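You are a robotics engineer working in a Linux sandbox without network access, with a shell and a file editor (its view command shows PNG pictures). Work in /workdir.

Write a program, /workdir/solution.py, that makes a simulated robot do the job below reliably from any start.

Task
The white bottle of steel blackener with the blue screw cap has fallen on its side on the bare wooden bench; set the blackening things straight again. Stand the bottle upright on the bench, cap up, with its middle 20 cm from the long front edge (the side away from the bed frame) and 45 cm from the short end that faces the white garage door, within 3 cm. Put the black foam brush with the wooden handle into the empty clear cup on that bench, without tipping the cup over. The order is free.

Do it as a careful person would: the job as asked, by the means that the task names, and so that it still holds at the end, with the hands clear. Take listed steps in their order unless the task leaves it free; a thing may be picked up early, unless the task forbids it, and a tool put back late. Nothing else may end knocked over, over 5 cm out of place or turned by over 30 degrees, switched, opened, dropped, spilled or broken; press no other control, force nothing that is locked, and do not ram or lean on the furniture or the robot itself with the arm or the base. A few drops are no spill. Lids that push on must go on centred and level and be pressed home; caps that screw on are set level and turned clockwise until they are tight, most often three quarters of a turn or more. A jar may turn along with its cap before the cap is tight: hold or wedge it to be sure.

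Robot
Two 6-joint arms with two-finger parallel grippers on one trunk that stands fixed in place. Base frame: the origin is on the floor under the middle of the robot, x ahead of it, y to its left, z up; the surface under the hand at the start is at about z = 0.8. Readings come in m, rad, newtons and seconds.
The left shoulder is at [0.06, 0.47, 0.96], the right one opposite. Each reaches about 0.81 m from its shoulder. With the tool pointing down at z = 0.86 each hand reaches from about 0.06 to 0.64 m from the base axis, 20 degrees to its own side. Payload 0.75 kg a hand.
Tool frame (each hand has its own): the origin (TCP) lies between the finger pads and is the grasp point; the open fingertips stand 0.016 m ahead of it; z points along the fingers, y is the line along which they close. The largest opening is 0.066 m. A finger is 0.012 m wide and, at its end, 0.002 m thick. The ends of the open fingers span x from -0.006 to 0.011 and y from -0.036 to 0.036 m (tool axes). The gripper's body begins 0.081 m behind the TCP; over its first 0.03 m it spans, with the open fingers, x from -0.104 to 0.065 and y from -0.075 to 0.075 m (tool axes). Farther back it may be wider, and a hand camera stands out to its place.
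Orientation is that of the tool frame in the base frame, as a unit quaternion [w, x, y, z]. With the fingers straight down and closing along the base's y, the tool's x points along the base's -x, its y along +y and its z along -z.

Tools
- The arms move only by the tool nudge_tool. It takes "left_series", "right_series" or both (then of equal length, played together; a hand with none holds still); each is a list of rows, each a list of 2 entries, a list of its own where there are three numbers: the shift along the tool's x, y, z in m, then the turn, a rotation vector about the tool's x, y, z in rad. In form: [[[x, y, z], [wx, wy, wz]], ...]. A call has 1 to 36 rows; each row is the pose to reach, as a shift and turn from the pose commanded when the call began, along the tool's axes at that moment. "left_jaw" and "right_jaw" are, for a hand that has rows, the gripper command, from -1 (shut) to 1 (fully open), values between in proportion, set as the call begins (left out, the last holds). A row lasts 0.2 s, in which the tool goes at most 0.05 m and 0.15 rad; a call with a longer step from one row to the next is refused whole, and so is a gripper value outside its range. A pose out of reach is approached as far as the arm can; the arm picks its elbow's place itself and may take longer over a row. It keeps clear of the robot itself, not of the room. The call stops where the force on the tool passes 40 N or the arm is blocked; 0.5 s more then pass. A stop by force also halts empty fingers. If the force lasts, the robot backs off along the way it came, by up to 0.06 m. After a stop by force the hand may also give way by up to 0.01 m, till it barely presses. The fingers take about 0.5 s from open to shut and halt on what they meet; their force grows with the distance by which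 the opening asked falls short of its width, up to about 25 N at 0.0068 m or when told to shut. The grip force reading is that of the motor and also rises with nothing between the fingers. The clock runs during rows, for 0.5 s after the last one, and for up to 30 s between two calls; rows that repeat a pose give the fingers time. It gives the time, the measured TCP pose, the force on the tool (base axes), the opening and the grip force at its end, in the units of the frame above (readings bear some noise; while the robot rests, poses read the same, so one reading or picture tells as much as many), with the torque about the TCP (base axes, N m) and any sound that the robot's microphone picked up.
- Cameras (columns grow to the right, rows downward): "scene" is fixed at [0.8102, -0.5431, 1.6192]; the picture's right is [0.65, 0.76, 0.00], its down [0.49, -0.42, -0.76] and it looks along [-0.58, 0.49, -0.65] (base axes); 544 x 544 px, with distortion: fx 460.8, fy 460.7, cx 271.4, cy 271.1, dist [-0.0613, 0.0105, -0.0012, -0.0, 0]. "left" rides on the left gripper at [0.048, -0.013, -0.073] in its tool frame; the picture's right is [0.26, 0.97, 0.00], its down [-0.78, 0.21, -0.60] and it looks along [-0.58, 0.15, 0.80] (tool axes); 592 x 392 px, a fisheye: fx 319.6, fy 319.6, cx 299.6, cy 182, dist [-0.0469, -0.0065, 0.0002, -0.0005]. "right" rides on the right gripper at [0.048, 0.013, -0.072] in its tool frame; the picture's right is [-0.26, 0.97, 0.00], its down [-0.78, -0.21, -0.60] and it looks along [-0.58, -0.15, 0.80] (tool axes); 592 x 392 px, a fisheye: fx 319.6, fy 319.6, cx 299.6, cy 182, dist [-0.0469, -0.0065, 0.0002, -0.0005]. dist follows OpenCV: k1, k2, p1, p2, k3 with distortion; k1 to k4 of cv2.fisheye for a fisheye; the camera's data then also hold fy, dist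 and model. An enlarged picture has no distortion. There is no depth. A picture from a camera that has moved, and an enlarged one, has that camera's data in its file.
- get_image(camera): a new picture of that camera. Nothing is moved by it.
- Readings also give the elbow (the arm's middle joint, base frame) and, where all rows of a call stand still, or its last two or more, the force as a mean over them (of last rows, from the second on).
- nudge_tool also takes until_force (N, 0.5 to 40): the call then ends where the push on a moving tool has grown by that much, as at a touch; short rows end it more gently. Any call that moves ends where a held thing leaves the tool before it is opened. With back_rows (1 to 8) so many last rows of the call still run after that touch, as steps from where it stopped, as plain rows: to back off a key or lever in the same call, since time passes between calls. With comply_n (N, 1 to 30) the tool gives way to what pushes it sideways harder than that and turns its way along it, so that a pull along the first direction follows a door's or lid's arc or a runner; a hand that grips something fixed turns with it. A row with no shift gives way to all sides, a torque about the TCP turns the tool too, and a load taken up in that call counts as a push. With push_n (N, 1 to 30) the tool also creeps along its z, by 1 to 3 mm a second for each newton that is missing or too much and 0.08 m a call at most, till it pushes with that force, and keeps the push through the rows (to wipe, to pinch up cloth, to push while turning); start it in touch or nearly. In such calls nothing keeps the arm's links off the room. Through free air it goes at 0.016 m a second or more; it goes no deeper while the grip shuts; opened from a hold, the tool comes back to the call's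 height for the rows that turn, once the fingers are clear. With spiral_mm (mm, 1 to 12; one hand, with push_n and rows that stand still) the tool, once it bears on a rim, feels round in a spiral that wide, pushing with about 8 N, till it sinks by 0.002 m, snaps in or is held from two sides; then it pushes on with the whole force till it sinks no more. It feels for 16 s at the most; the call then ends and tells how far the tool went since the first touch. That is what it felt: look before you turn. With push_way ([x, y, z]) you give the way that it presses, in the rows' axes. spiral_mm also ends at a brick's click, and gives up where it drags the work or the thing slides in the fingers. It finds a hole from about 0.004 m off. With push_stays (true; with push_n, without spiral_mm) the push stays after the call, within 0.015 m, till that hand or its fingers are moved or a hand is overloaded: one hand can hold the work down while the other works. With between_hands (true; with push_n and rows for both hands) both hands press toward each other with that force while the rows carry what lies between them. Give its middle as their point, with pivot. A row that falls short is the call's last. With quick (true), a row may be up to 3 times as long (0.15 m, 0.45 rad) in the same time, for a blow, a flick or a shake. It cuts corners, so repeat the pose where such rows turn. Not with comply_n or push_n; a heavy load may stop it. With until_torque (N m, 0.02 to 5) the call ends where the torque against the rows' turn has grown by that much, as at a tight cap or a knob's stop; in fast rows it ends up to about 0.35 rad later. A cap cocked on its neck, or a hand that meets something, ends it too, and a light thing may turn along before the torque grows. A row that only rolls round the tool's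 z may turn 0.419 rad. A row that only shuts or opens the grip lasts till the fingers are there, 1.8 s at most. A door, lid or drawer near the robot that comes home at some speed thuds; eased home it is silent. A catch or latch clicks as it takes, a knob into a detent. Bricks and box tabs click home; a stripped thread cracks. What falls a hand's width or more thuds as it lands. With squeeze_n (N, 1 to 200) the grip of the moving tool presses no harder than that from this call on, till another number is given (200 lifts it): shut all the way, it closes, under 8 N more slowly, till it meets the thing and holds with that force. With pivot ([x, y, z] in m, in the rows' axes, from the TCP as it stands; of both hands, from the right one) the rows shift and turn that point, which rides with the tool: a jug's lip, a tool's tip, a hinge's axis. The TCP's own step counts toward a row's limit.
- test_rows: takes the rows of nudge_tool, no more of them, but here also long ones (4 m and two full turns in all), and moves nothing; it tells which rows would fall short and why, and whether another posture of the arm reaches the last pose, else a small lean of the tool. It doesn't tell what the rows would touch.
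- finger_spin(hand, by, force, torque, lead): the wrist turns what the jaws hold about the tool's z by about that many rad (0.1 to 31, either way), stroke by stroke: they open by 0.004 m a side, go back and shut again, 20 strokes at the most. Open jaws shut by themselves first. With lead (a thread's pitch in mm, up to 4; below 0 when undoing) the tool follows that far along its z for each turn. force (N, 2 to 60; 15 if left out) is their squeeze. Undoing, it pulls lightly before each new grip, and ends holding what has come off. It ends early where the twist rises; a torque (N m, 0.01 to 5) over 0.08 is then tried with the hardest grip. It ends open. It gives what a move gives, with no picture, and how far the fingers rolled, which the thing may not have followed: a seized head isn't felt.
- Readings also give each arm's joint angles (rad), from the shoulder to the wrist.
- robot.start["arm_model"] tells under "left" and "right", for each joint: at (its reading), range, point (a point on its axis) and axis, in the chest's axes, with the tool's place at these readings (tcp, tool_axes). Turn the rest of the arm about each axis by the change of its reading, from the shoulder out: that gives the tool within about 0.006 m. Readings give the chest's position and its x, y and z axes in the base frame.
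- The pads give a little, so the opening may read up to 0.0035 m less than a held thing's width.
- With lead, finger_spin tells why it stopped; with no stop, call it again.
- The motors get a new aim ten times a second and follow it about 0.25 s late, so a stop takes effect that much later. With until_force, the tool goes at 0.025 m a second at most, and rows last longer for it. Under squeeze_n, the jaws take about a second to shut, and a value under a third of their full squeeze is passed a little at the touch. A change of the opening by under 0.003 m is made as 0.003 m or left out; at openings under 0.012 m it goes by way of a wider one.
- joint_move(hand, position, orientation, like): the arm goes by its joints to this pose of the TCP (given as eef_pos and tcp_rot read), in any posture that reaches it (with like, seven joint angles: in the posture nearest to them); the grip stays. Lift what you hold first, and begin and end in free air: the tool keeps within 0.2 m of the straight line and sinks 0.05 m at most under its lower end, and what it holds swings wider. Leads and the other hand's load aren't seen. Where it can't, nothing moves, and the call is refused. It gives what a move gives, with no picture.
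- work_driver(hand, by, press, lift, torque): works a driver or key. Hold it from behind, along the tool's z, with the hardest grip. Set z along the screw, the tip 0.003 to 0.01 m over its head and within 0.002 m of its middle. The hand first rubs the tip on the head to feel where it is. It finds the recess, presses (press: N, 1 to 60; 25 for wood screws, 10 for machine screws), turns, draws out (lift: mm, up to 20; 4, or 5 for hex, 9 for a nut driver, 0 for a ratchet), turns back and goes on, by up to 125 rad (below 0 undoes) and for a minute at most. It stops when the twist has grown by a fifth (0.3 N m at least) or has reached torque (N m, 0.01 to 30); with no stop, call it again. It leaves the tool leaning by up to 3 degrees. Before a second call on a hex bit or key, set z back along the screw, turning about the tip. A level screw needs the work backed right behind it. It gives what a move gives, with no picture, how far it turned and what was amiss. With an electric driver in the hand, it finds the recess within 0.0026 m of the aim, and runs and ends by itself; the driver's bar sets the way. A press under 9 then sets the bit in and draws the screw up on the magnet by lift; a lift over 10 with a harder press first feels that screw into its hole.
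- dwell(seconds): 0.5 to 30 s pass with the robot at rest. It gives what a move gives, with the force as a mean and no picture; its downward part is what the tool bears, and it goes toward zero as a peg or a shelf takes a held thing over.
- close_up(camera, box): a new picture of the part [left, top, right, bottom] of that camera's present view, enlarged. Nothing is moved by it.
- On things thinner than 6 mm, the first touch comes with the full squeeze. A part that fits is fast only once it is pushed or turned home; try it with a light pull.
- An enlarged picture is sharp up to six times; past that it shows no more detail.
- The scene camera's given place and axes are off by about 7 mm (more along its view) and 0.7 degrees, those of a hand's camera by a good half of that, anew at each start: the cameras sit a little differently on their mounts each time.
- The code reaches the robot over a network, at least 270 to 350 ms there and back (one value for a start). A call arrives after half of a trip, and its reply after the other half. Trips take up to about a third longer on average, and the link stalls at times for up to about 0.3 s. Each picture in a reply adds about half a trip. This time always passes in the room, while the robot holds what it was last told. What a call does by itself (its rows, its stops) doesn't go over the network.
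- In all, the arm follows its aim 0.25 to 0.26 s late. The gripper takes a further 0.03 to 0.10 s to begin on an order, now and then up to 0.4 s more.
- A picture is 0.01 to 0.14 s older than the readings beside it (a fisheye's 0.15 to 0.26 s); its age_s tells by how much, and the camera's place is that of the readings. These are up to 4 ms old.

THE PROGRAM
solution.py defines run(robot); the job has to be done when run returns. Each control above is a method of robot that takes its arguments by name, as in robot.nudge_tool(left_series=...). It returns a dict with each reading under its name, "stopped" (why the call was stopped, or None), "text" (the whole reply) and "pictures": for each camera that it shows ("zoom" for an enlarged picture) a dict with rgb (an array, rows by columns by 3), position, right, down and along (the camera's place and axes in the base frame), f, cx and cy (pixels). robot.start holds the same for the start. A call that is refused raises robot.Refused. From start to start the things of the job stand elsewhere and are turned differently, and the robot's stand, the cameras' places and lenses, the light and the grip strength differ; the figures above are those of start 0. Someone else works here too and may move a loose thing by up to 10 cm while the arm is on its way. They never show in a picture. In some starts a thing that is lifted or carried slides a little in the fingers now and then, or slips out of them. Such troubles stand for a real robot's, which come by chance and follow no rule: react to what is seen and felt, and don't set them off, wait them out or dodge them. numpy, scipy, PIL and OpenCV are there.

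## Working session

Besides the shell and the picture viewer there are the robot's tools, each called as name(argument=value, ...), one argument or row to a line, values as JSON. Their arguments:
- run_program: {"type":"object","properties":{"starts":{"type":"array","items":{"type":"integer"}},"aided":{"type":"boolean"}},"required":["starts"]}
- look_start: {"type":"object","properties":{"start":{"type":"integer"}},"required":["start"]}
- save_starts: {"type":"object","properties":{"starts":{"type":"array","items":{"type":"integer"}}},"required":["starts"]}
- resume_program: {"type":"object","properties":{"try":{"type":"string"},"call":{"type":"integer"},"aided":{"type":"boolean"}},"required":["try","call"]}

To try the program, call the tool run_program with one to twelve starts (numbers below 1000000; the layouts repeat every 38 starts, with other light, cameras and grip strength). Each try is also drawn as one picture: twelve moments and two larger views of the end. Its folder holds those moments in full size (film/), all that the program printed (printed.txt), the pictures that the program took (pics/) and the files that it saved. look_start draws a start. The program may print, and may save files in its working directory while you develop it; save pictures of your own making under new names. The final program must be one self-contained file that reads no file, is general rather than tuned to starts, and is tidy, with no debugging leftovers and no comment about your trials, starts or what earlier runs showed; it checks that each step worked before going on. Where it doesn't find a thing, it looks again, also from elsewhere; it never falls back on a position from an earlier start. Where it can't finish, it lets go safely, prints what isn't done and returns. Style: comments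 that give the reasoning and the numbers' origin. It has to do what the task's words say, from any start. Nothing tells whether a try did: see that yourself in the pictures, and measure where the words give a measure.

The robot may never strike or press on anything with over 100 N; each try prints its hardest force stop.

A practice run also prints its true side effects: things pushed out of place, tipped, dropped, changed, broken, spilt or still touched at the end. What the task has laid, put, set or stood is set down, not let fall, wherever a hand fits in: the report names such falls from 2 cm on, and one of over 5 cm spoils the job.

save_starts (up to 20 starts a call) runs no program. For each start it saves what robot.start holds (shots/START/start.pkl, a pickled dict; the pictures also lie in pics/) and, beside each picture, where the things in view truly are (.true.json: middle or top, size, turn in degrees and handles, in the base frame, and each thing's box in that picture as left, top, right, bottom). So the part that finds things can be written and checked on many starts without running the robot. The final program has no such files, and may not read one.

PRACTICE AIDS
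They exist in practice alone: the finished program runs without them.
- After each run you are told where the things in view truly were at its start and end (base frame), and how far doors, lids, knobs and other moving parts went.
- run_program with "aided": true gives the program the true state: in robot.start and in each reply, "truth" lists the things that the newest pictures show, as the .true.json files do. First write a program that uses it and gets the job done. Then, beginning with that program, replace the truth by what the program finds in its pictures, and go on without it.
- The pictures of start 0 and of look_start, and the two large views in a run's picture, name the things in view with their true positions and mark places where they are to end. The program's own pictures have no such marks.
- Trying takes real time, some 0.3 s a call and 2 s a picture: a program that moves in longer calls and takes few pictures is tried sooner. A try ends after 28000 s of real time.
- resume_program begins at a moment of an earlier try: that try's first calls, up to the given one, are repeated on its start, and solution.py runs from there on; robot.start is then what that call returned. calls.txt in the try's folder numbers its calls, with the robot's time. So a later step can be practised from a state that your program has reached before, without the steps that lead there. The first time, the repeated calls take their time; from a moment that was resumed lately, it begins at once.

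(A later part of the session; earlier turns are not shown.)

View /workdir/dev/o.png

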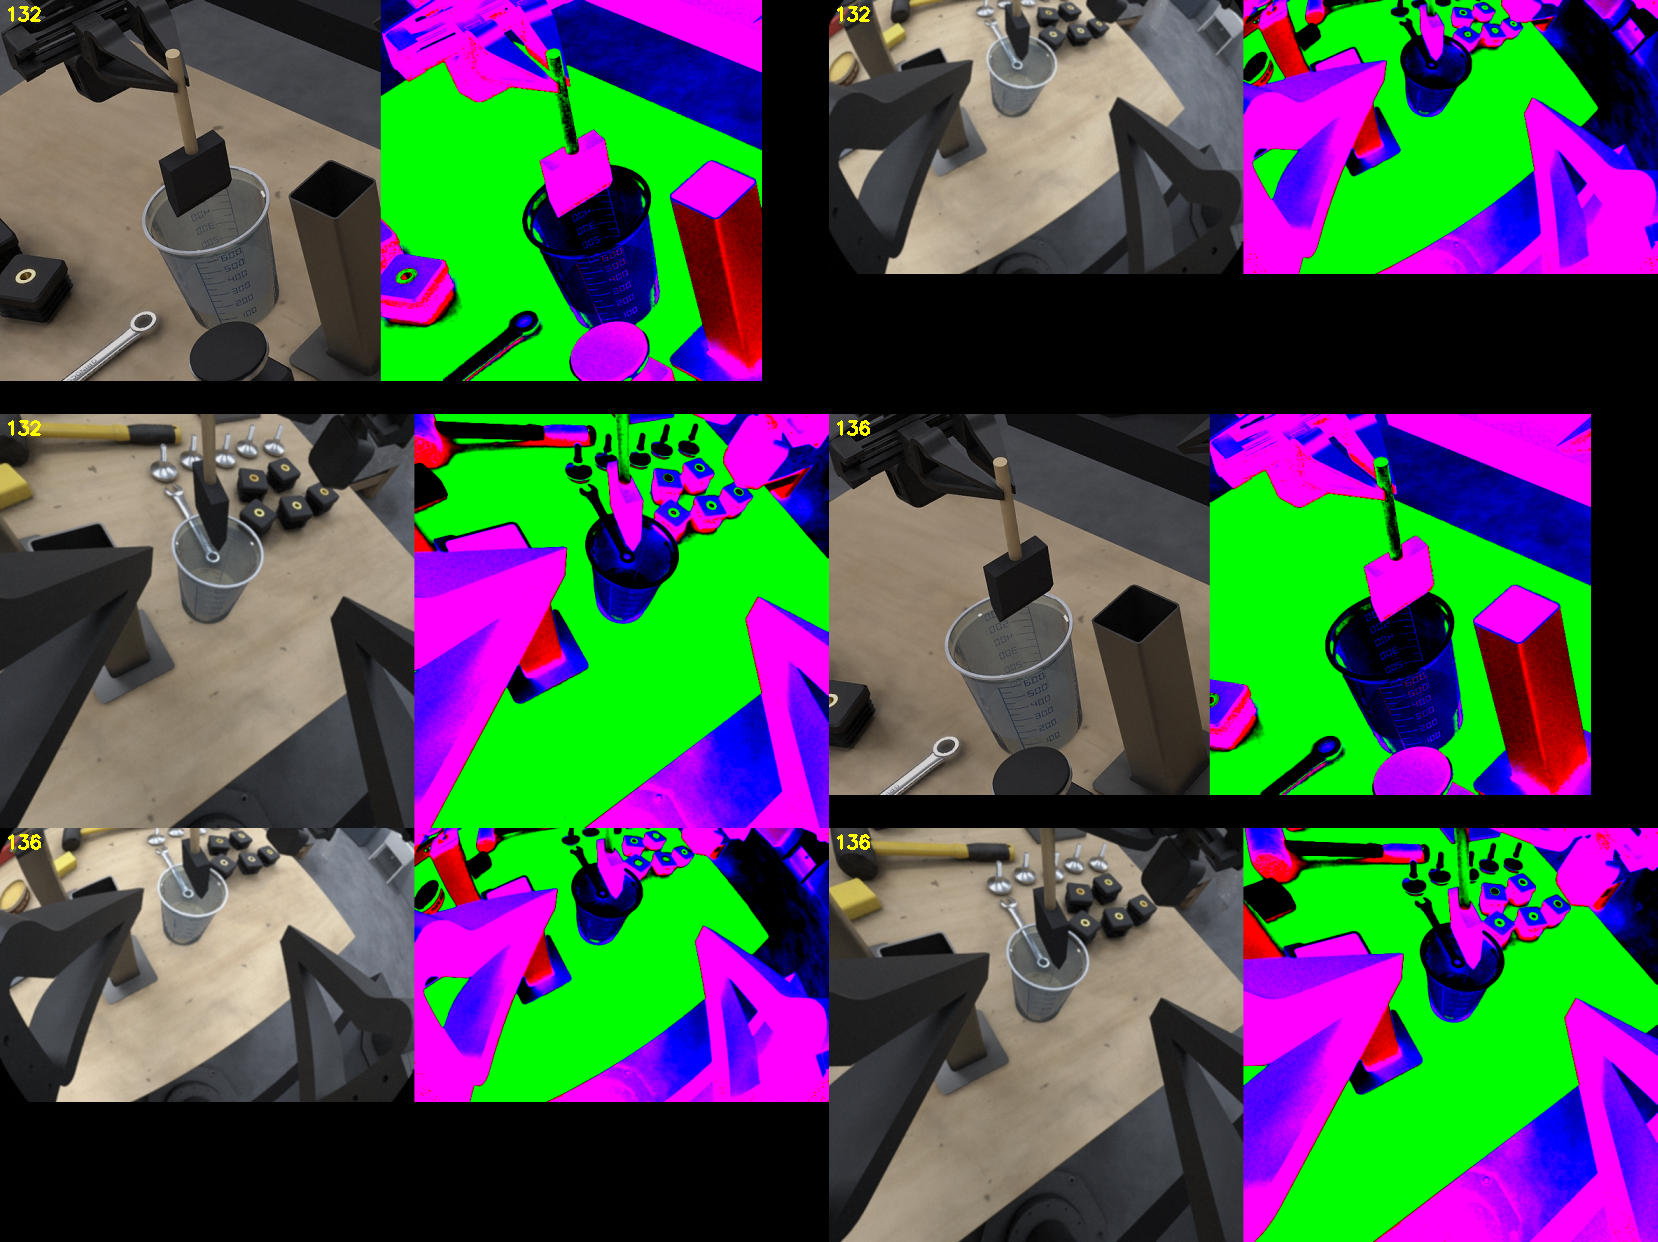

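```bash
cd /workdir && wc -l src/*.py dev/*.py && cat dev/build.sh && cat src/a_geom.py src/b_grain.py
```

```text
   211 src/a_geom.py
   228 src/b_grain.py
   233 src/c_arm.py
   367 src/d_things.py
   272 src/e_place.py
   407 src/f_job.py
    52 dev/base.py
    15 dev/chk.py
    27 dev/e1.py
    40 dev/e2.py
    39 dev/e3.py
    23 dev/e4.py
    18 dev/kin.py
    29 dev/ld.py
     8 dev/lib.py
    11 dev/mont.py
    40 dev/mot.py
     7 dev/pics.py
    21 dev/pnpbox.py
    43 dev/rec.py
    47 dev/rp.py
    13 dev/sum.py
     8 dev/t.py
    16 dev/t2.py
    42 dev/t_cal.py
    17 dev/t_col.py
    10 dev/t_find.py
    11 dev/t_find2.py
    27 dev/t_fit.py
    22 dev/t_fit2.py
     7 dev/t_hid.py
    17 dev/t_hull.py
    14 dev/t_hull2.py
     9 dev/t_in.py
    23 dev/t_plan.py
    12 dev/t_plan2.py
    12 dev/t_reg.py
    28 dev/t_reg2.py
    18 dev/t_shape.py
    21 dev/t_tip.py
    29 dev/t_tip2.py
    15 dev/tab.py
    26 dev/tex0.py
  2535 total
cd /workdir; { cat src/?_*.py | sed -E '/#DBG/s/print\(/dbg_print(/'; echo 'np.set_printoptions(precision=3,suppress=True,linewidth=200)'; cat dev/rec.py; } > solution.py; python -m pyflakes solution.py 2>/dev/null || python -c "compile(open('solution.py').read(),'s','exec')"
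import copy
import itertools
from collections import namedtuple

import cv2
import numpy as np
from scipy import ndimage
from scipy.optimize import least_squares
from scipy.spatial import cKDTree
from scipy.spatial.transform import Rotation

BENCH_Z = 0.8                      # height of the bench top (task text)
UP = np.array([0.0, 0.0, 1.0])


# ----------------------------------------------------------------- geometry

def unit(v):
    v = np.asarray(v, float)
    return v / (np.linalg.norm(v, axis=-1, keepdims=True) + 1e-12)


def turn(vector):
    """Rotation matrix of a rotation vector."""
    return Rotation.from_rotvec(vector).as_matrix()


def turn_vector(R):
    return Rotation.from_matrix(np.array(R)).as_rotvec()


def heading(angle):
    """Level unit vector at this angle from the base's x axis."""
    return np.stack([np.cos(angle), np.sin(angle), np.zeros(np.shape(angle))], -1)


def frame(z, x):
    """Axes with the given z, and with x as near to the given one as that allows."""
    z = unit(z)
    x = unit(np.asarray(x, float) - z * np.dot(x, z))
    return np.array([x, np.cross(z, x), z]).T


def angle_between(a, b):
    return float(np.arccos(np.clip(np.dot(unit(a), unit(b)), -1, 1)))


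def about(axis, angles):
    """Stack of rotations about y (axis 1) or z (axis 2)."""
    i, j = (2, 0) if axis == 1 else (0, 1)
    R = np.zeros(np.shape(angles) + (3, 3))
    R[..., axis, axis] = 1
    R[..., i, i] = R[..., j, j] = np.cos(angles)
    R[..., j, i] = np.sin(angles)
    R[..., i, j] = -R[..., j, i]
    return R


def ramp(x, zero, one):
    return np.clip((x - zero) / (one - zero), 0, 1)


class Pose:
    """A place p and axes R, or a stack of them.

    a @ b chains two poses, and pose(points) maps a point or a list of points out of its frame.
    """

    def __init__(self, p, R=np.eye(3)):
        p, R = np.asarray(p, float), np.asarray(R, float)
        stack = np.broadcast_shapes(p.shape[:-1], R.shape[:-2])
        self.p, self.R = np.broadcast_to(p, stack + (3,)), np.broadcast_to(R, stack + (3, 3))

    def __getitem__(self, index):
        index = index if isinstance(index, tuple) else (index,)
        return Pose(self.p[index + np.s_[:,]], self.R[index + np.s_[:, :]])

    def __matmul__(self, other):
        return Pose(self.p + (self.R @ other.p[..., None])[..., 0], self.R @ other.R)

    def __call__(self, points):
        turned = np.asarray(points, float) @ np.swapaxes(self.R, -1, -2)
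        return turned + (self.p if np.ndim(points) == 1 else self.p[..., None, :])

    def inverse(self):
        return Pose((0, 0, 0), np.swapaxes(self.R, -1, -2)) @ Pose(-self.p)

    def shifted(self, shift):
        return Pose(self.p + shift, self.R)

    def nudged(self, six):
        """Shifted by six[:3] and turned on the spot by six[3:], both in the outer frame."""
        return Pose(self.p + six[..., :3], turn(six[..., 3:]) @ self.R)

    def minus(self, other):
        """The six numbers that nudge `other` onto this pose."""
        return np.r_[self.p - other.p, turn_vector(self.R @ other.R.T)]


class View:
    """A picture with its lens and its camera's pose; `given` stays as the robot stated it."""

    def __init__(self, picture):
        self.rgb = np.ascontiguousarray(picture["rgb"][..., :3])
        self.maps = {}                 # colour maps, made when first needed
        self.hidden = None             # pixels that the robot's own fingers cover
        u, _, vt = np.linalg.svd(np.array([picture["right"], picture["down"], picture["along"]], float).T)
        self.pose = self.given = Pose(picture["position"], u @ vt)
        self.f = np.array([picture["f"], picture.get("fy", picture["f"])], float)
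        self.c = np.array([picture["cx"], picture["cy"]], float)
        self.fisheye = picture.get("model") == "fisheye"
        self.k = np.zeros(5)
        dist = picture.get("dist")
        if dist is not None:
            self.k[:len(dist)] = dist

    def placed(self, pose):
        view = copy.copy(self)
        view.pose = pose
        return view

    def project(self, points):
        """Pixels of points; those out of the lens's sight land far outside the picture."""
        x, y, z = np.moveaxis((np.asarray(points, float) - self.pose.p) @ self.pose.R, -1, 0)
        k = self.k
        if self.fisheye:
            r = np.hypot(x, y) + 1e-12
            t = np.arctan2(r, z)
            t2 = np.minimum(t, 1.35) ** 2          # the polynomial folds back beyond the picture's corners
            s = t * (1 + t2 * (k[0] + t2 * (k[1] + t2 * (k[2] + t2 * k[3])))) / r
            a, b = s * x, s * y
        else:
            z = np.maximum(z, 1e-3)
            a, b = x / z, y / z
            r2 = np.minimum(a * a + b * b, 2.0)
            s = 1 + r2 * (k[0] + r2 * (k[1] + r2 * k[4]))
            a, b = (a * s + 2 * k[2] * a * b + k[3] * (r2 + 2 * a * a),
                    b * s + k[2] * (r2 + 2 * b * b) + 2 * k[3] * a * b)
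        return np.clip(np.stack([a, b], -1) * self.f + self.c, -1e4, 1e4)

    def lens_rays(self, pixels):
        """Unit rays of pixels in the camera's own axes."""
        a, b = np.moveaxis((np.asarray(pixels, float) - self.c) / self.f, -1, 0)
        k = self.k
        if self.fisheye:
            r = t = np.hypot(a, b) + 1e-12
            for _ in range(10):
                t2 = np.minimum(t, 1.35) ** 2
                t = r / (1 + t2 * (k[0] + t2 * (k[1] + t2 * (k[2] + t2 * k[3]))))
            return np.stack([np.sin(t) * a / r, np.sin(t) * b / r, np.cos(t)], -1)
        x, y = a, b
        for _ in range(8):
            r2 = x * x + y * y
            s = 1 + r2 * (k[0] + r2 * (k[1] + r2 * k[4]))
            x, y = ((a - 2 * k[2] * x * y - k[3] * (r2 + 2 * x * x)) / s,
                    (b - k[2] * (r2 + 2 * y * y) - 2 * k[3] * x * y) / s)
        return unit(np.stack([x, y, np.ones_like(x)], -1))

    def at_height(self, pixels, z):
        return hit_level(self.pose, self.lens_rays(pixels), z)

    def contains(self, pixels, margin=0):
        h, w = self.rgb.shape[:2]
        u, v = np.moveaxis(np.asarray(pixels), -1, 0)
        return (u >= margin) & (u <= w - 1 - margin) & (v >= margin) & (v <= h - 1 - margin)

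    def pixels(self):
        return np.stack(np.meshgrid(*map(np.arange, self.rgb.shape[1::-1])), -1)

    def open_pixels(self):
        return np.ones(self.rgb.shape[:2], bool) if self.hidden is None else ~self.hidden

    def shows(self, pixels):
        """Whether pixels lie in the picture and beside the fingers."""
        inside = self.contains(pixels, 1)
        if self.hidden is None:
            return inside
        u, v = np.moveaxis(np.round(pixels).astype(int), -1, 0) * inside
        return inside & ~self.hidden[v, u]


def hit_level(pose, lens_rays, z=BENCH_Z):
    """Where a camera's rays meet the level plane at height z."""
    d = lens_rays @ pose.R.T
    return pose.p + d * ((z - pose.p[2]) / np.minimum(d[..., 2], -1e-3))[..., None]


def sample(image, pixels, border=cv2.BORDER_CONSTANT):
    """Bilinear values of an image at any array of pixels."""
    pixels = np.asarray(pixels, np.float32)
    flat = pixels.reshape(-1, 2)
    rows = -(-len(flat) // 1024)
    padded = np.resize(flat, (rows * 1024, 2)).reshape(rows, 1024, 2)      # remap wants a 2-D layout
    out = cv2.remap(image, padded, None, cv2.INTER_LINEAR, borderMode=border)
    return out.reshape((-1,) + image.shape[2:])[:len(flat)].reshape(pixels.shape[:-1] + image.shape[2:])


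def blur(image, sigma):
    return cv2.GaussianBlur(image, (0, 0), sigma)


def disc(radius):
    return cv2.getStructuringElement(cv2.MORPH_ELLIPSE, (2 * radius + 1, 2 * radius + 1))


def shrink(mask, radius):
    return cv2.erode(mask.astype(np.uint8), disc(radius)) > 0


def grow(mask, radius):
    return cv2.dilate(mask.astype(np.uint8), disc(radius)) > 0


# ------------------------------------------- placing cameras by the wood's grain
#
# The hands' cameras point 2 to 6 degrees from where they are read, which is 1 to 3 cm on the
# bench. The grain and knots of the top lie in one known plane, so matching them between
# pictures gives each camera's real pose in one common frame.

CELL = 0.0015                      # m per cell of the view from above; knots are 4 to 15 mm
ORIGIN = np.array([0.15, -0.75])   # the view covers all that the arms can reach ahead of the stand
CELLS = (600, 1132)
PATCH = 44                         # cells; holds several grain lines yet bears a few degrees of turn


def cell_to_point(cells, z=BENCH_Z):
    xy = ORIGIN + np.asarray(cells, float) * CELL
    return np.concatenate([xy, np.full(xy.shape[:-1] + (1,), z)], -1)


def from_above(view, image, z=BENCH_Z):
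    """`image`, taken in `view`, laid on the level plane z; and the m per pixel there (inf outside)."""
    coarse = np.stack(np.meshgrid(*[np.arange(1.5, n, 4) for n in CELLS], indexing="ij"), -1)
    points = cell_to_point(coarse, z)
    pixels = view.project(points).astype(np.float32)
    distance = np.linalg.norm(points - view.pose.p, axis=-1)
    footprint = distance ** 2 / (view.f[0] * max(view.pose.p[2] - z, 1e-3))
    pixels = cv2.resize(pixels, CELLS[::-1])
    footprint = cv2.resize(footprint.astype(np.float32), CELLS[::-1])
    footprint[~view.contains(pixels, 2)] = np.inf
    return cv2.remap(image, pixels, None, cv2.INTER_LINEAR), footprint


class Grain:
    """Fine texture of the bright, edge-free parts of the bench, seen from above."""

    def __init__(self, texture, weight):
        self.texture, self.weight = texture, weight
        self.known = (weight > 0).astype(np.float32)

    @classmethod
    def of(cls, view):
        # Blue counts most: on pale wood it is the last channel to saturate.
        light = view.rgb.astype(np.float32) @ np.float32([0.15, 0.3, 0.55])
        near = (view.pose.p[2] - BENCH_Z) * 1.3 / view.f[0]
        light = blur(light, float(np.clip(0.4 * CELL / near, 0.3, 2.0)))
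        top, footprint = from_above(view, light)
        seen = footprint < 0.006
        if seen.sum() < 500:
            return cls(np.zeros(CELLS, np.float32), np.zeros(CELLS, np.float32))
        log = np.log(top + 5)
        knotless = cv2.morphologyEx(log, cv2.MORPH_CLOSE, disc(4))
        edge = cv2.morphologyEx(knotless, cv2.MORPH_GRADIENT, disc(2)) > 0.16
        bright = knotless > np.percentile(log[seen], 85) - 0.6
        known = shrink(seen & bright & ~edge & (top < 251), 2).astype(np.float32)
        if known.sum() < 500:
            return cls(np.zeros(CELLS, np.float32), np.zeros(CELLS, np.float32))

        def mean(sigma):
            return blur(log * known, sigma) / (blur(known, sigma) + 1e-4)

        detail = mean(1.0) - mean(4.0)
        typical = np.median(np.abs(detail[known > 0])) + 1e-4
        return cls(np.tanh(detail / (7 * typical)) * known, known / np.maximum(footprint, CELL) ** 2)

    @classmethod
    def merged(cls, grains):
        weight = sum(g.weight for g in grains)
        return cls(sum(g.texture * g.weight for g in grains) / (weight + 1e-9), weight)


def likeness_maps(grain, reference, reach):
    """Centres of patches of `grain`, and their correlation with `reference` for shifts within `reach` cells."""
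    half, centres, maps = PATCH // 2, [], []
    texture = np.pad(reference.texture, reach)
    known = np.pad(reference.known, reach)
    filled = cv2.blur(grain.known, (PATCH, PATCH))
    stride = half if grain.known.sum() > 25 * PATCH ** 2 else half * 2 // 3
    for i in range(half, CELLS[0] - half, stride):
        for j in range(half, CELLS[1] - half, stride):
            if filled[i, j] < 0.45:
                continue
            own = np.s_[i - half:i + half, j - half:j + half]
            wide = np.s_[i - half:i + half + 2 * reach, j - half:j + half + 2 * reach]
            if known[wide].mean() < 0.15:
                continue
            t, m = grain.texture[own], grain.known[own]

            def corr(a, b):
                return np.maximum(cv2.matchTemplate(a, b, cv2.TM_CCORR), 0)

            # The constant keeps small or blank overlaps from scoring by chance.
            power = np.sqrt(corr(known[wide], t * t) * corr(texture[wide] ** 2, m)) + 6.0
            maps.append(cv2.matchTemplate(texture[wide], t, cv2.TM_CCORR) / power)
            centres.append(np.array(ndimage.center_of_mass(t * t + 1e-6 * m)) + (i - half, j - half))
    return np.array(centres).reshape(-1, 2), np.array(maps, np.float32)


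def peak_of(likeness, around=None, within=None):
    """Best shift of a likeness map to a fraction of a cell, and the root of its sharpness; or None."""
    reach = len(likeness) // 2
    search = likeness
    if around is not None:
        i, j = np.ogrid[-reach:reach + 1, -reach:reach + 1]
        search = np.where(np.hypot(i - around[0], j - around[1]) <= within, likeness, -1)
    i, j = np.unravel_index(np.argmax(search), search.shape)
    if search[i, j] < 0.33 or not (0 < i < 2 * reach and 0 < j < 2 * reach):
        return None
    n = likeness[i - 1:i + 2, j - 1:j + 2].astype(float)
    cross = (n[0, 2] + n[2, 0] - n[0, 0] - n[2, 2]) / 4
    bend = np.array([[2 * n[1, 1] - n[0, 1] - n[2, 1], cross], [cross, 2 * n[1, 1] - n[1, 0] - n[1, 2]]])
    if n.max() > n[1, 1] or np.linalg.eigvalsh(bend)[0] < 0.003:
        return None
    slope = np.array([n[2, 1] - n[0, 1], n[1, 2] - n[1, 0]]) / 2
    shift = np.array([i, j]) - reach + np.clip(np.linalg.solve(bend, slope), -1, 1)
    return shift, np.linalg.cholesky(bend).T * n[1, 1]


class Ties:
    """Rays of one camera with the places on the bench where a reference shows the same grain."""

    def __init__(self, pose, centres, peaks):
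        kept = [k for k, peak in enumerate(peaks) if peak is not None]
        shifts = np.array([peaks[k][0] for k in kept]).reshape(-1, 2)
        self.rays = unit(pose.inverse()(cell_to_point(centres[kept])))
        self.places = cell_to_point(centres[kept] + shifts)
        # A clean peak (sharpness near 0.1) is good to about 0.6 mm.
        self.weights = np.array([peaks[k][1] for k in kept]).reshape(-1, 2, 2) / 0.00015

    def __len__(self):
        return len(self.rays)

    def misfit(self, pose, places=None):
        miss = hit_level(pose, self.rays) - (self.places if places is None else places)
        return np.einsum("nij,nj->ni", self.weights, miss[:, :2])


def softened(misfit):
    """Residuals whose squares follow Cauchy's loss, so that false ties pull little."""
    square = (misfit ** 2).sum(-1, keepdims=True) + 1e-9
    return (misfit * np.sqrt(2 * np.log1p(square / 2) / square)).ravel()


def close_ties(view, reference, grain=None):
    centres, maps = likeness_maps(grain or Grain.of(view), reference, 5)
    return Ties(view.pose, centres, [peak_of(m) for m in maps])


HAND_DOUBT = np.r_[[0.012] * 3, [0.06] * 3]       # of a hand camera's stated pose (task text), m and rad
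SCENE_DOUBT = np.r_[[0.007] * 3, [0.012] * 3]


def register(view, reference):
    """The view moved to where its grain fits the reference, and the pose's spread in m; or None."""
    reach, start = 48, view.pose
    centres, maps = likeness_maps(Grain.of(view), reference, reach)
    peaks = [peak_of(m) for m in maps]
    ties = Ties(start, centres, peaks)
    if len(ties) < 3:
        return None
    # Any two best peaks give a turn of the camera; keep the turn that most patches agree with.
    rays = unit(start.inverse()(cell_to_point(centres)))
    lenient = np.array([cv2.dilate(m, disc(3)) for m in maps])
    rng = np.random.default_rng(0)
    best = (0, None)
    for _ in range(min(300, len(ties) ** 2)):
        pair = rng.choice(len(ties), 2, replace=False)
        own, wanted = ties.rays[pair] @ start.R.T, unit(ties.places[pair] - start.p)
        if angle_between(*own) < 0.12 or abs(angle_between(*own) - angle_between(*wanted)) > 0.05:
            continue
        spin = frame(wanted.sum(0), wanted[0]) @ frame(own.sum(0), own[0]).T
        if np.linalg.norm(turn_vector(spin)) > 0.25:
            continue
        shifts = (hit_level(Pose(start.p, spin @ start.R), rays)[:, :2] - ORIGIN) / CELL - centres
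        i, j = np.clip(np.round(shifts).astype(int) + reach, 0, 2 * reach).T
        score = (np.maximum(lenient[np.arange(len(maps)), i, j] - 0.25, 0) ** 2).sum()
        if score > best[0]:
            best = (score, shifts, Pose(start.p, spin @ start.R))
    if best[1] is None:
        return None
    ties, pose = Ties(start, centres, [peak_of(m, s, 5) for m, s in zip(maps, best[1])]), best[2]
    for round_ in range(3):
        if len(ties) < 5:
            return None
        slack = (4.0, 1.5, 1.0)[round_]          # the first ties come from a skewed view and are rough
        fit = least_squares(lambda six: np.r_[softened(ties.misfit(start.nudged(six)) / slack), six / HAND_DOUBT],
                            pose.minus(start), x_scale=HAND_DOUBT, max_nfev=40)
        pose = start.nudged(fit.x)
        if round_ < 2:
            ties = close_ties(view.placed(pose), reference)
    good = (np.linalg.norm(ties.misfit(pose), axis=1) < 2).sum()
    if good < 8 or good < 0.5 * len(ties) or np.linalg.norm(fit.x[:3]) > 0.05:
        return None
    placed = view.placed(pose)
    placed.ties, placed.good = len(ties), good
    placed.spread = float(np.sqrt(np.trace(np.linalg.inv(fit.jac.T @ fit.jac)[:3, :3])))
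    return placed


def adjust(cameras):
    """Refine together the poses of cameras, each a list of views that share one pose.

    Two pictures of a plane fix its slope, and the hands' known places fix the scale, so this
    also takes out most of the error in the scene camera's stated pose.
    """
    grains = [Grain.merged([Grain.of(v) for v in views]) for views in cameras]
    poses = [views[0].pose for views in cameras]
    given = [views[0].given for views in cameras]
    doubt = np.array([HAND_DOUBT if views[0].fisheye else SCENE_DOUBT for views in cameras])
    links = []
    for a in range(len(cameras)):
        for b in range(a):
            if (grains[a].known * grains[b].known).sum() > 2 * PATCH ** 2:
                ties = close_ties(cameras[a][0], grains[b], grains[a])
                if len(ties) >= 4:
                    links.append((a, b, ties, unit(poses[b].inverse()(ties.places))))

    def residuals(x):
        now = [g.nudged(six) for g, six in zip(given, x.reshape(-1, 6) * doubt)]
        out = [x]
        for a, b, ties, rays in links:
            # Judged in camera a's picture: judged on the bench, shrinking everything would pay.
            seen = hit_level(poses[a], now[a].inverse()(hit_level(now[b], rays)))
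            out.append(softened(ties.misfit(poses[a], seen) / 1.5))
        return np.concatenate(out)

    x = np.array([p.minus(g) for p, g in zip(poses, given)]) / doubt
    x = least_squares(residuals, x.ravel(), max_nfev=25).x.reshape(-1, 6) * doubt
    return [[v.placed(g.nudged(six)) for v in views] for views, g, six in zip(cameras, given, x)]
```

```bash
cd /workdir && cat src/c_arm.py
```

```text
# --------------------------------------------------------------------- arms

OPEN = 0.066                       # widest opening of the fingers, m
# Angles used here: azimuth, lean of the upper arm, elbow, forearm roll, wrist bend, wrist twist.
# The limits lie inside the joints' ranges, and keep the elbow and wrist off their straight
# (singular) postures, where the robot could pick another posture than the planned one.
LOW = np.array([-1.9, -0.85, 0.35, -2.0, 0.30, -2.92])
HIGH = np.array([1.9, 1.25, 2.60, 2.0, 2.12, 2.92])
# Corner of a fingertip that is nearest the hand's camera, in tool axes (text and pictures).
TIP_CORNER = np.array([0.0084, OPEN / 2, 0.0155])
# Balls round a finger (how far outside its pad, z, radius) and round the hand (x, y, z, radius).
FINGER_BALLS = [(0.002, 0.010, 0.007), (0.007, -0.010, 0.011), (0.013, -0.036, 0.017), (0.020, -0.066, 0.023)]
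HAND_BALLS = [(0, -0.05, -0.105, 0.03), (0, 0, -0.105, 0.03), (0, 0.05, -0.105, 0.03), (0, 0, -0.15, 0.042),
              (-0.082, 0, -0.105, 0.032), (-0.045, 0, -0.125, 0.028)]
# A joint comes to rest this far (rad) short of its aim; a little under what the readings show.
FRICTION = np.array([0.002, 0.012, 0.006, 0.002, 0.004, 0.002])
FAST, STEADY, SLOW = 0.04, 0.02, 0.01                 # m per row of 0.2 s


class Setback(Exception):
    """A step did not work out."""


def between(a, b, step=0.04):
    """Straight way from angles a to angles b, without a."""
    n = int(np.abs(b - a).max() / step) + 1
    return a + (b - a) * (np.arange(1, n + 1) / n)[:, None]


class Arm:
    """One arm. Its `q` and `tool` are the real ones: the readings corrected by the calibration."""

    def __init__(self, robot, side):
        self.robot, self.side, self.sign = robot, side, 1 if side == "left" else -1
        model, chest = robot.start["arm_model"][side], np.array(robot.start["chest position"])
        shoulder, elbow, wrist = (chest + model["point"][k] for k in (1, 3, 5))
        self.shoulder = shoulder
        self.links = np.linalg.norm(np.diff([shoulder, elbow, wrist, chest + model["tcp"]], axis=0), axis=1)
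        self.offsets = np.zeros(6)                    # real minus read angles
        self.to_tool = Pose((0, 0, 0))                # real tool in the frame at the chain's end
        self.fixes = []                               # (read angles, registered view)
        self.fingers = None                           # pixels of its camera that the open fingers cover
        self.hold = None                              # the tool's pose in the frame of the thing it grips
        self.sag = np.zeros(6)                        # read minus commanded angles, friction apart
        self.sides = np.zeros(6)                      # the way each joint last went
        self.note(robot.start)
        self.command = self.read
        self.to_camera = self.stated_mount = self.read.inverse() @ View(robot.start["pictures"][side]).given

    def note(self, reply):
        w, x, y, z = reply[self.side + "_tcp_rot"]
        self.read = Pose(reply[self.side + "_eef_pos"], Rotation.from_quat([x, y, z, w]).as_matrix())
        self.gap, self.force = reply[self.side + "_finger_gap"], reply[self.side + "_contact_force"]

    def chain(self, q):
        """Poses of the chain's end, and places of the elbow and wrist, for any stack of angles."""
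        base = about(2, q[..., 0])
        fore = base @ about(1, q[..., 1] + q[..., 2])
        R = fore @ about(2, q[..., 3]) @ about(1, q[..., 4]) @ about(2, q[..., 5])
        elbow = self.shoulder + self.links[0] * (base @ about(1, q[..., 1]))[..., 2]
        wrist = elbow + self.links[1] * fore[..., 2]
        return Pose(wrist + self.links[2] * R[..., 2], R), elbow, wrist

    def solve(self, end):
        """Angles for poses of the chain's end; the elbow's is 0 where they are out of reach."""
        upper, fore, last = self.links
        w = end.p - last * end.R[..., 2] - self.shoulder
        out = np.hypot(w[..., 0], w[..., 1])
        elbow = np.arccos(np.clip((out ** 2 + w[..., 2] ** 2 - upper ** 2 - fore ** 2) / (2 * upper * fore), -1, 1))
        azimuth = np.arctan2(w[..., 1], w[..., 0])
        lean = np.arctan2(out, w[..., 2]) - np.arctan2(fore * np.sin(elbow), upper + fore * np.cos(elbow))
        M = np.swapaxes(about(2, azimuth) @ about(1, lean + elbow), -1, -2) @ end.R
        return np.stack([azimuth, lean, elbow, np.arctan2(M[..., 1, 2], M[..., 0, 2]),
                         np.arccos(np.clip(M[..., 2, 2], -1, 1)), np.arctan2(M[..., 2, 1], -M[..., 2, 0])], -1)

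    def angles(self, tools):
        return self.solve(tools @ self.to_tool.inverse())

    def tool_at(self, q):
        return self.chain(q)[0] @ self.to_tool

    def camera_at(self, q):
        return self.chain(q)[0] @ self.to_camera

    @property
    def q(self):
        return self.solve(self.read) + self.offsets

    @property
    def tool(self):
        return self.tool_at(self.q)

    @property
    def load(self):
        """Pose of the gripped thing."""
        return self.tool @ self.hold.inverse()

    def balls(self, q, gap):
        """Centres (..., n, 3) and radii of balls that cover the hand and the forearm; fingertips first."""
        end, elbow, wrist = self.chain(q)
        fingers = [(0.003, side * (gap / 2 + y), z, r) for y, z, r in FINGER_BALLS for side in (-1, 1)]
        hand = np.array(fingers + HAND_BALLS + [(0.054, -self.sign * 0.013, -0.081, 0.018)])
        fore = wrist[..., None, :] + (elbow - wrist)[..., None, :] * np.linspace(0, 1, 6)[:, None]
        return np.concatenate([(end @ self.to_tool)(hand[:, :3]), fore], -2), np.r_[hand[:, 3], [0.042] * 6]

    def hidden_in(self, view):
        """Pixels of the hand's camera that the fingers cover at their present opening."""
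        own = view.placed(self.to_camera)
        rays = own.lens_rays(view.pixels()) @ own.pose.R.T
        # The fingers' faces toward the camera lie about in one plane, and slide along it.
        points = own.pose.p + rays * (TIP_CORNER[0] - own.pose.p[0]) / np.minimum(rays[..., :1], -1e-3)
        points[..., 1] += np.sign(points[..., 1]) * (OPEN - self.gap) / 2
        return self.fingers | (sample(self.fingers.astype(np.float32), own.project(points)) > 0.5)

    def rows_to(self, way, pace):
        """Commanded poses along a way of real angles, at `pace` m and about three times as many rad a row.

        Each joint is aimed past its goal by its friction, on the side that it is going.
        """
        aims, last = [self.solve(self.command)], self.q
        for q in way:
            goes = np.abs(q - last) > 0.002           # less is the readings' noise
            self.sides, last = np.where(goes, np.sign(q - last), self.sides), np.where(goes, q, last)
            aims.append(q - self.offsets - self.sag + FRICTION * self.sides)
        aims = np.array(aims)
        ends = self.chain(aims)[0]
        turns = np.arccos(np.clip((np.einsum("nij,nij->n", ends.R[1:], ends.R[:-1]) - 1) / 2, -1, 1))
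        steps = np.max([np.linalg.norm(np.diff(ends.p, axis=0), axis=1) / pace, turns / min(0.13, 3 * pace + 0.03),
                        np.abs(np.diff(aims, axis=0)).max(1) / 0.16], axis=0)
        clock = np.r_[0, np.cumsum(steps + 1e-6)]
        n = int(np.ceil(clock[-1] * 1.05))
        times = np.arange(1, n + 1) / n * clock[-1]
        return self.chain(np.stack([np.interp(times, clock, a) for a in aims.T], -1))[0]

    def follow(self, way, pace, touching=False, **options):
        play({self: self.rows_to(way, pace)}, touching, **options)

    def settle(self, q, within, tries=3):
        """Creep on till the readings put the tool at these angles."""
        for _ in range(tries):
            miss = self.tool.minus(self.tool_at(q))
            if np.linalg.norm(miss[:3]) < within and np.linalg.norm(miss[3:]) < 8 * within:
                return
            self.follow([q], SLOW)

    def jaw(self, gap):
        return {self.side + "_jaw": float(2 * gap / OPEN - 1)}

    def grip(self, gap):
        """Open or shut the fingers on the spot."""
        play({self: self.command.shifted(np.zeros((3, 3)))}, True, **self.jaw(gap))


def play(moves, touching=False, **options):
    """Run {arm: stack of commanded poses} together; a stop by the robot raises Setback."""
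    length = max(len(poses.p) for poses in moves.values()) + 1          # the extra row lets the arm catch up
    for first in range(0, length, 36):
        call, ends = dict(options), {}
        for arm, poses in moves.items():
            part = poses[np.minimum(np.arange(first, min(first + 36, length)), len(poses.p) - 1)]
            steps = arm.command.inverse() @ part
            call[arm.side + "_series"] = np.stack([steps.p, turn_vector(steps.R)], 1).tolist()
            ends[arm] = part[-1]
        reply = arm.robot.nudge_tool(**call)
        for arm, end in ends.items():
            arm.note(reply)
            arm.command = arm.read if reply["stopped"] else end         # a stop resets the robot's aim
        if reply["stopped"]:
            raise Setback("the robot stopped: %s" % reply["stopped"])
    for arm in () if touching else moves:             # a touch would pass for sag
        arm.sag = np.clip(arm.solve(arm.read) - arm.solve(arm.command) + FRICTION * arm.sides, -0.05, 0.05)


def picture(robot, camera, box=None):
    if box is None:
        return View(robot.get_image(camera=camera)["pictures"][camera])
    return View(robot.close_up(camera=camera, box=[int(b) for b in box])["pictures"]["zoom"])


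def calibrate(arms, free_map):
    """Fit each arm's joint offsets and camera mount to its registered pictures.

    With free_map the map may also slide, turn and scale on the bench; the returned function
    carries a pose of the old map into the new one.
    """
    middle = np.array([0.4, 0.0, BENCH_Z])
    # Wrist joints bear most of the 2 to 6 degrees; the mount is off by about 4 mm and 0.4 degrees.
    doubt = np.r_[[0.015] * 3, [0.05] * 3, [0.004] * 3, [0.007] * 3]
    map_doubt = np.array([0.02, 0.02, 0.02, 0.01]) * (1 if free_map else 0)

    def carried(x):
        dx, dy, yaw, scale = x[:4] * map_doubt
        Q = turn(UP * yaw)
        return lambda pose: Pose(middle + (dx, dy, 0) + (1 + scale) * Q @ (pose.p - middle), Q @ pose.R)

    def residuals(x):
        out, carry = [x], carried(x)
        for arm, own in zip(arms, x[4:].reshape(-1, 12) * doubt):
            mount = arm.stated_mount.nudged(own[6:])
            for read, view in arm.fixes:
                miss = (arm.chain(read + own[:6])[0] @ mount).minus(carry(view.pose))
                # The model follows the registered poses to about 1 mm and 0.15 degrees.
                spread = np.hypot(view.spread, 0.001)
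                out.append(softened(miss[None] / np.r_[[spread] * 3, [2.5 * spread] * 3] / 2.5) * 2.5)
        return np.concatenate(out)

    x = least_squares(residuals, np.zeros(4 + 12 * len(arms)), max_nfev=30).x
    carry = carried(x)
    for arm, own in zip(arms, x[4:].reshape(-1, 12) * doubt):
        arm.offsets, arm.to_camera = own[:6], arm.stated_mount.nudged(own[6:])
        arm.fixes = [(read, view.placed(carry(view.pose))) for read, view in arm.fixes]
    return carry


def find_fingers(arm, views):
    """Note which pixels the open fingers hide, and place the real tool by their tips' corners."""
    # The fingers are dark in every picture, while each spot behind them is bright in some.
    light = np.max([blur(v.rgb.astype(np.float32).mean(2), 0.7) for v in views], axis=0)
    own = views[0].placed(arm.to_camera)
    corners, found = np.array([TIP_CORNER * (1, side, 1) for side in (-1, 1)]), []
    arm.fingers = grow(light < 0.4 * np.percentile(light, 70), 4)
    for corner in corners:
        u, v = np.round(own.project(corner)).astype(int) - 35
        crop = cv2.resize(light[v:v + 71, u:u + 71], None, fx=4, fy=4, interpolation=cv2.INTER_CUBIC)
        parts = ndimage.label(crop <= np.percentile(crop, [3, 50]) @ (0.6, 0.4))[0]
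        rows, columns = np.nonzero(parts == np.bincount(parts[parts > 0]).argmax())
        k = np.argmax(-np.sign(corner[1]) * 0.5 * columns - 0.85 * rows)     # farthest up and inward
        found.append((u + (columns[k] - 1.5) / 4, v + (rows[k] - 1.5) / 4))
    fit = least_squares(lambda d: np.r_[(own.project(corners + d) - found).ravel(), d / 0.004], np.zeros(3))
    if np.abs(fit.fun[:4]).max() < 3 and np.linalg.norm(fit.x) < 0.009:
        arm.to_tool = Pose(fit.x)
```

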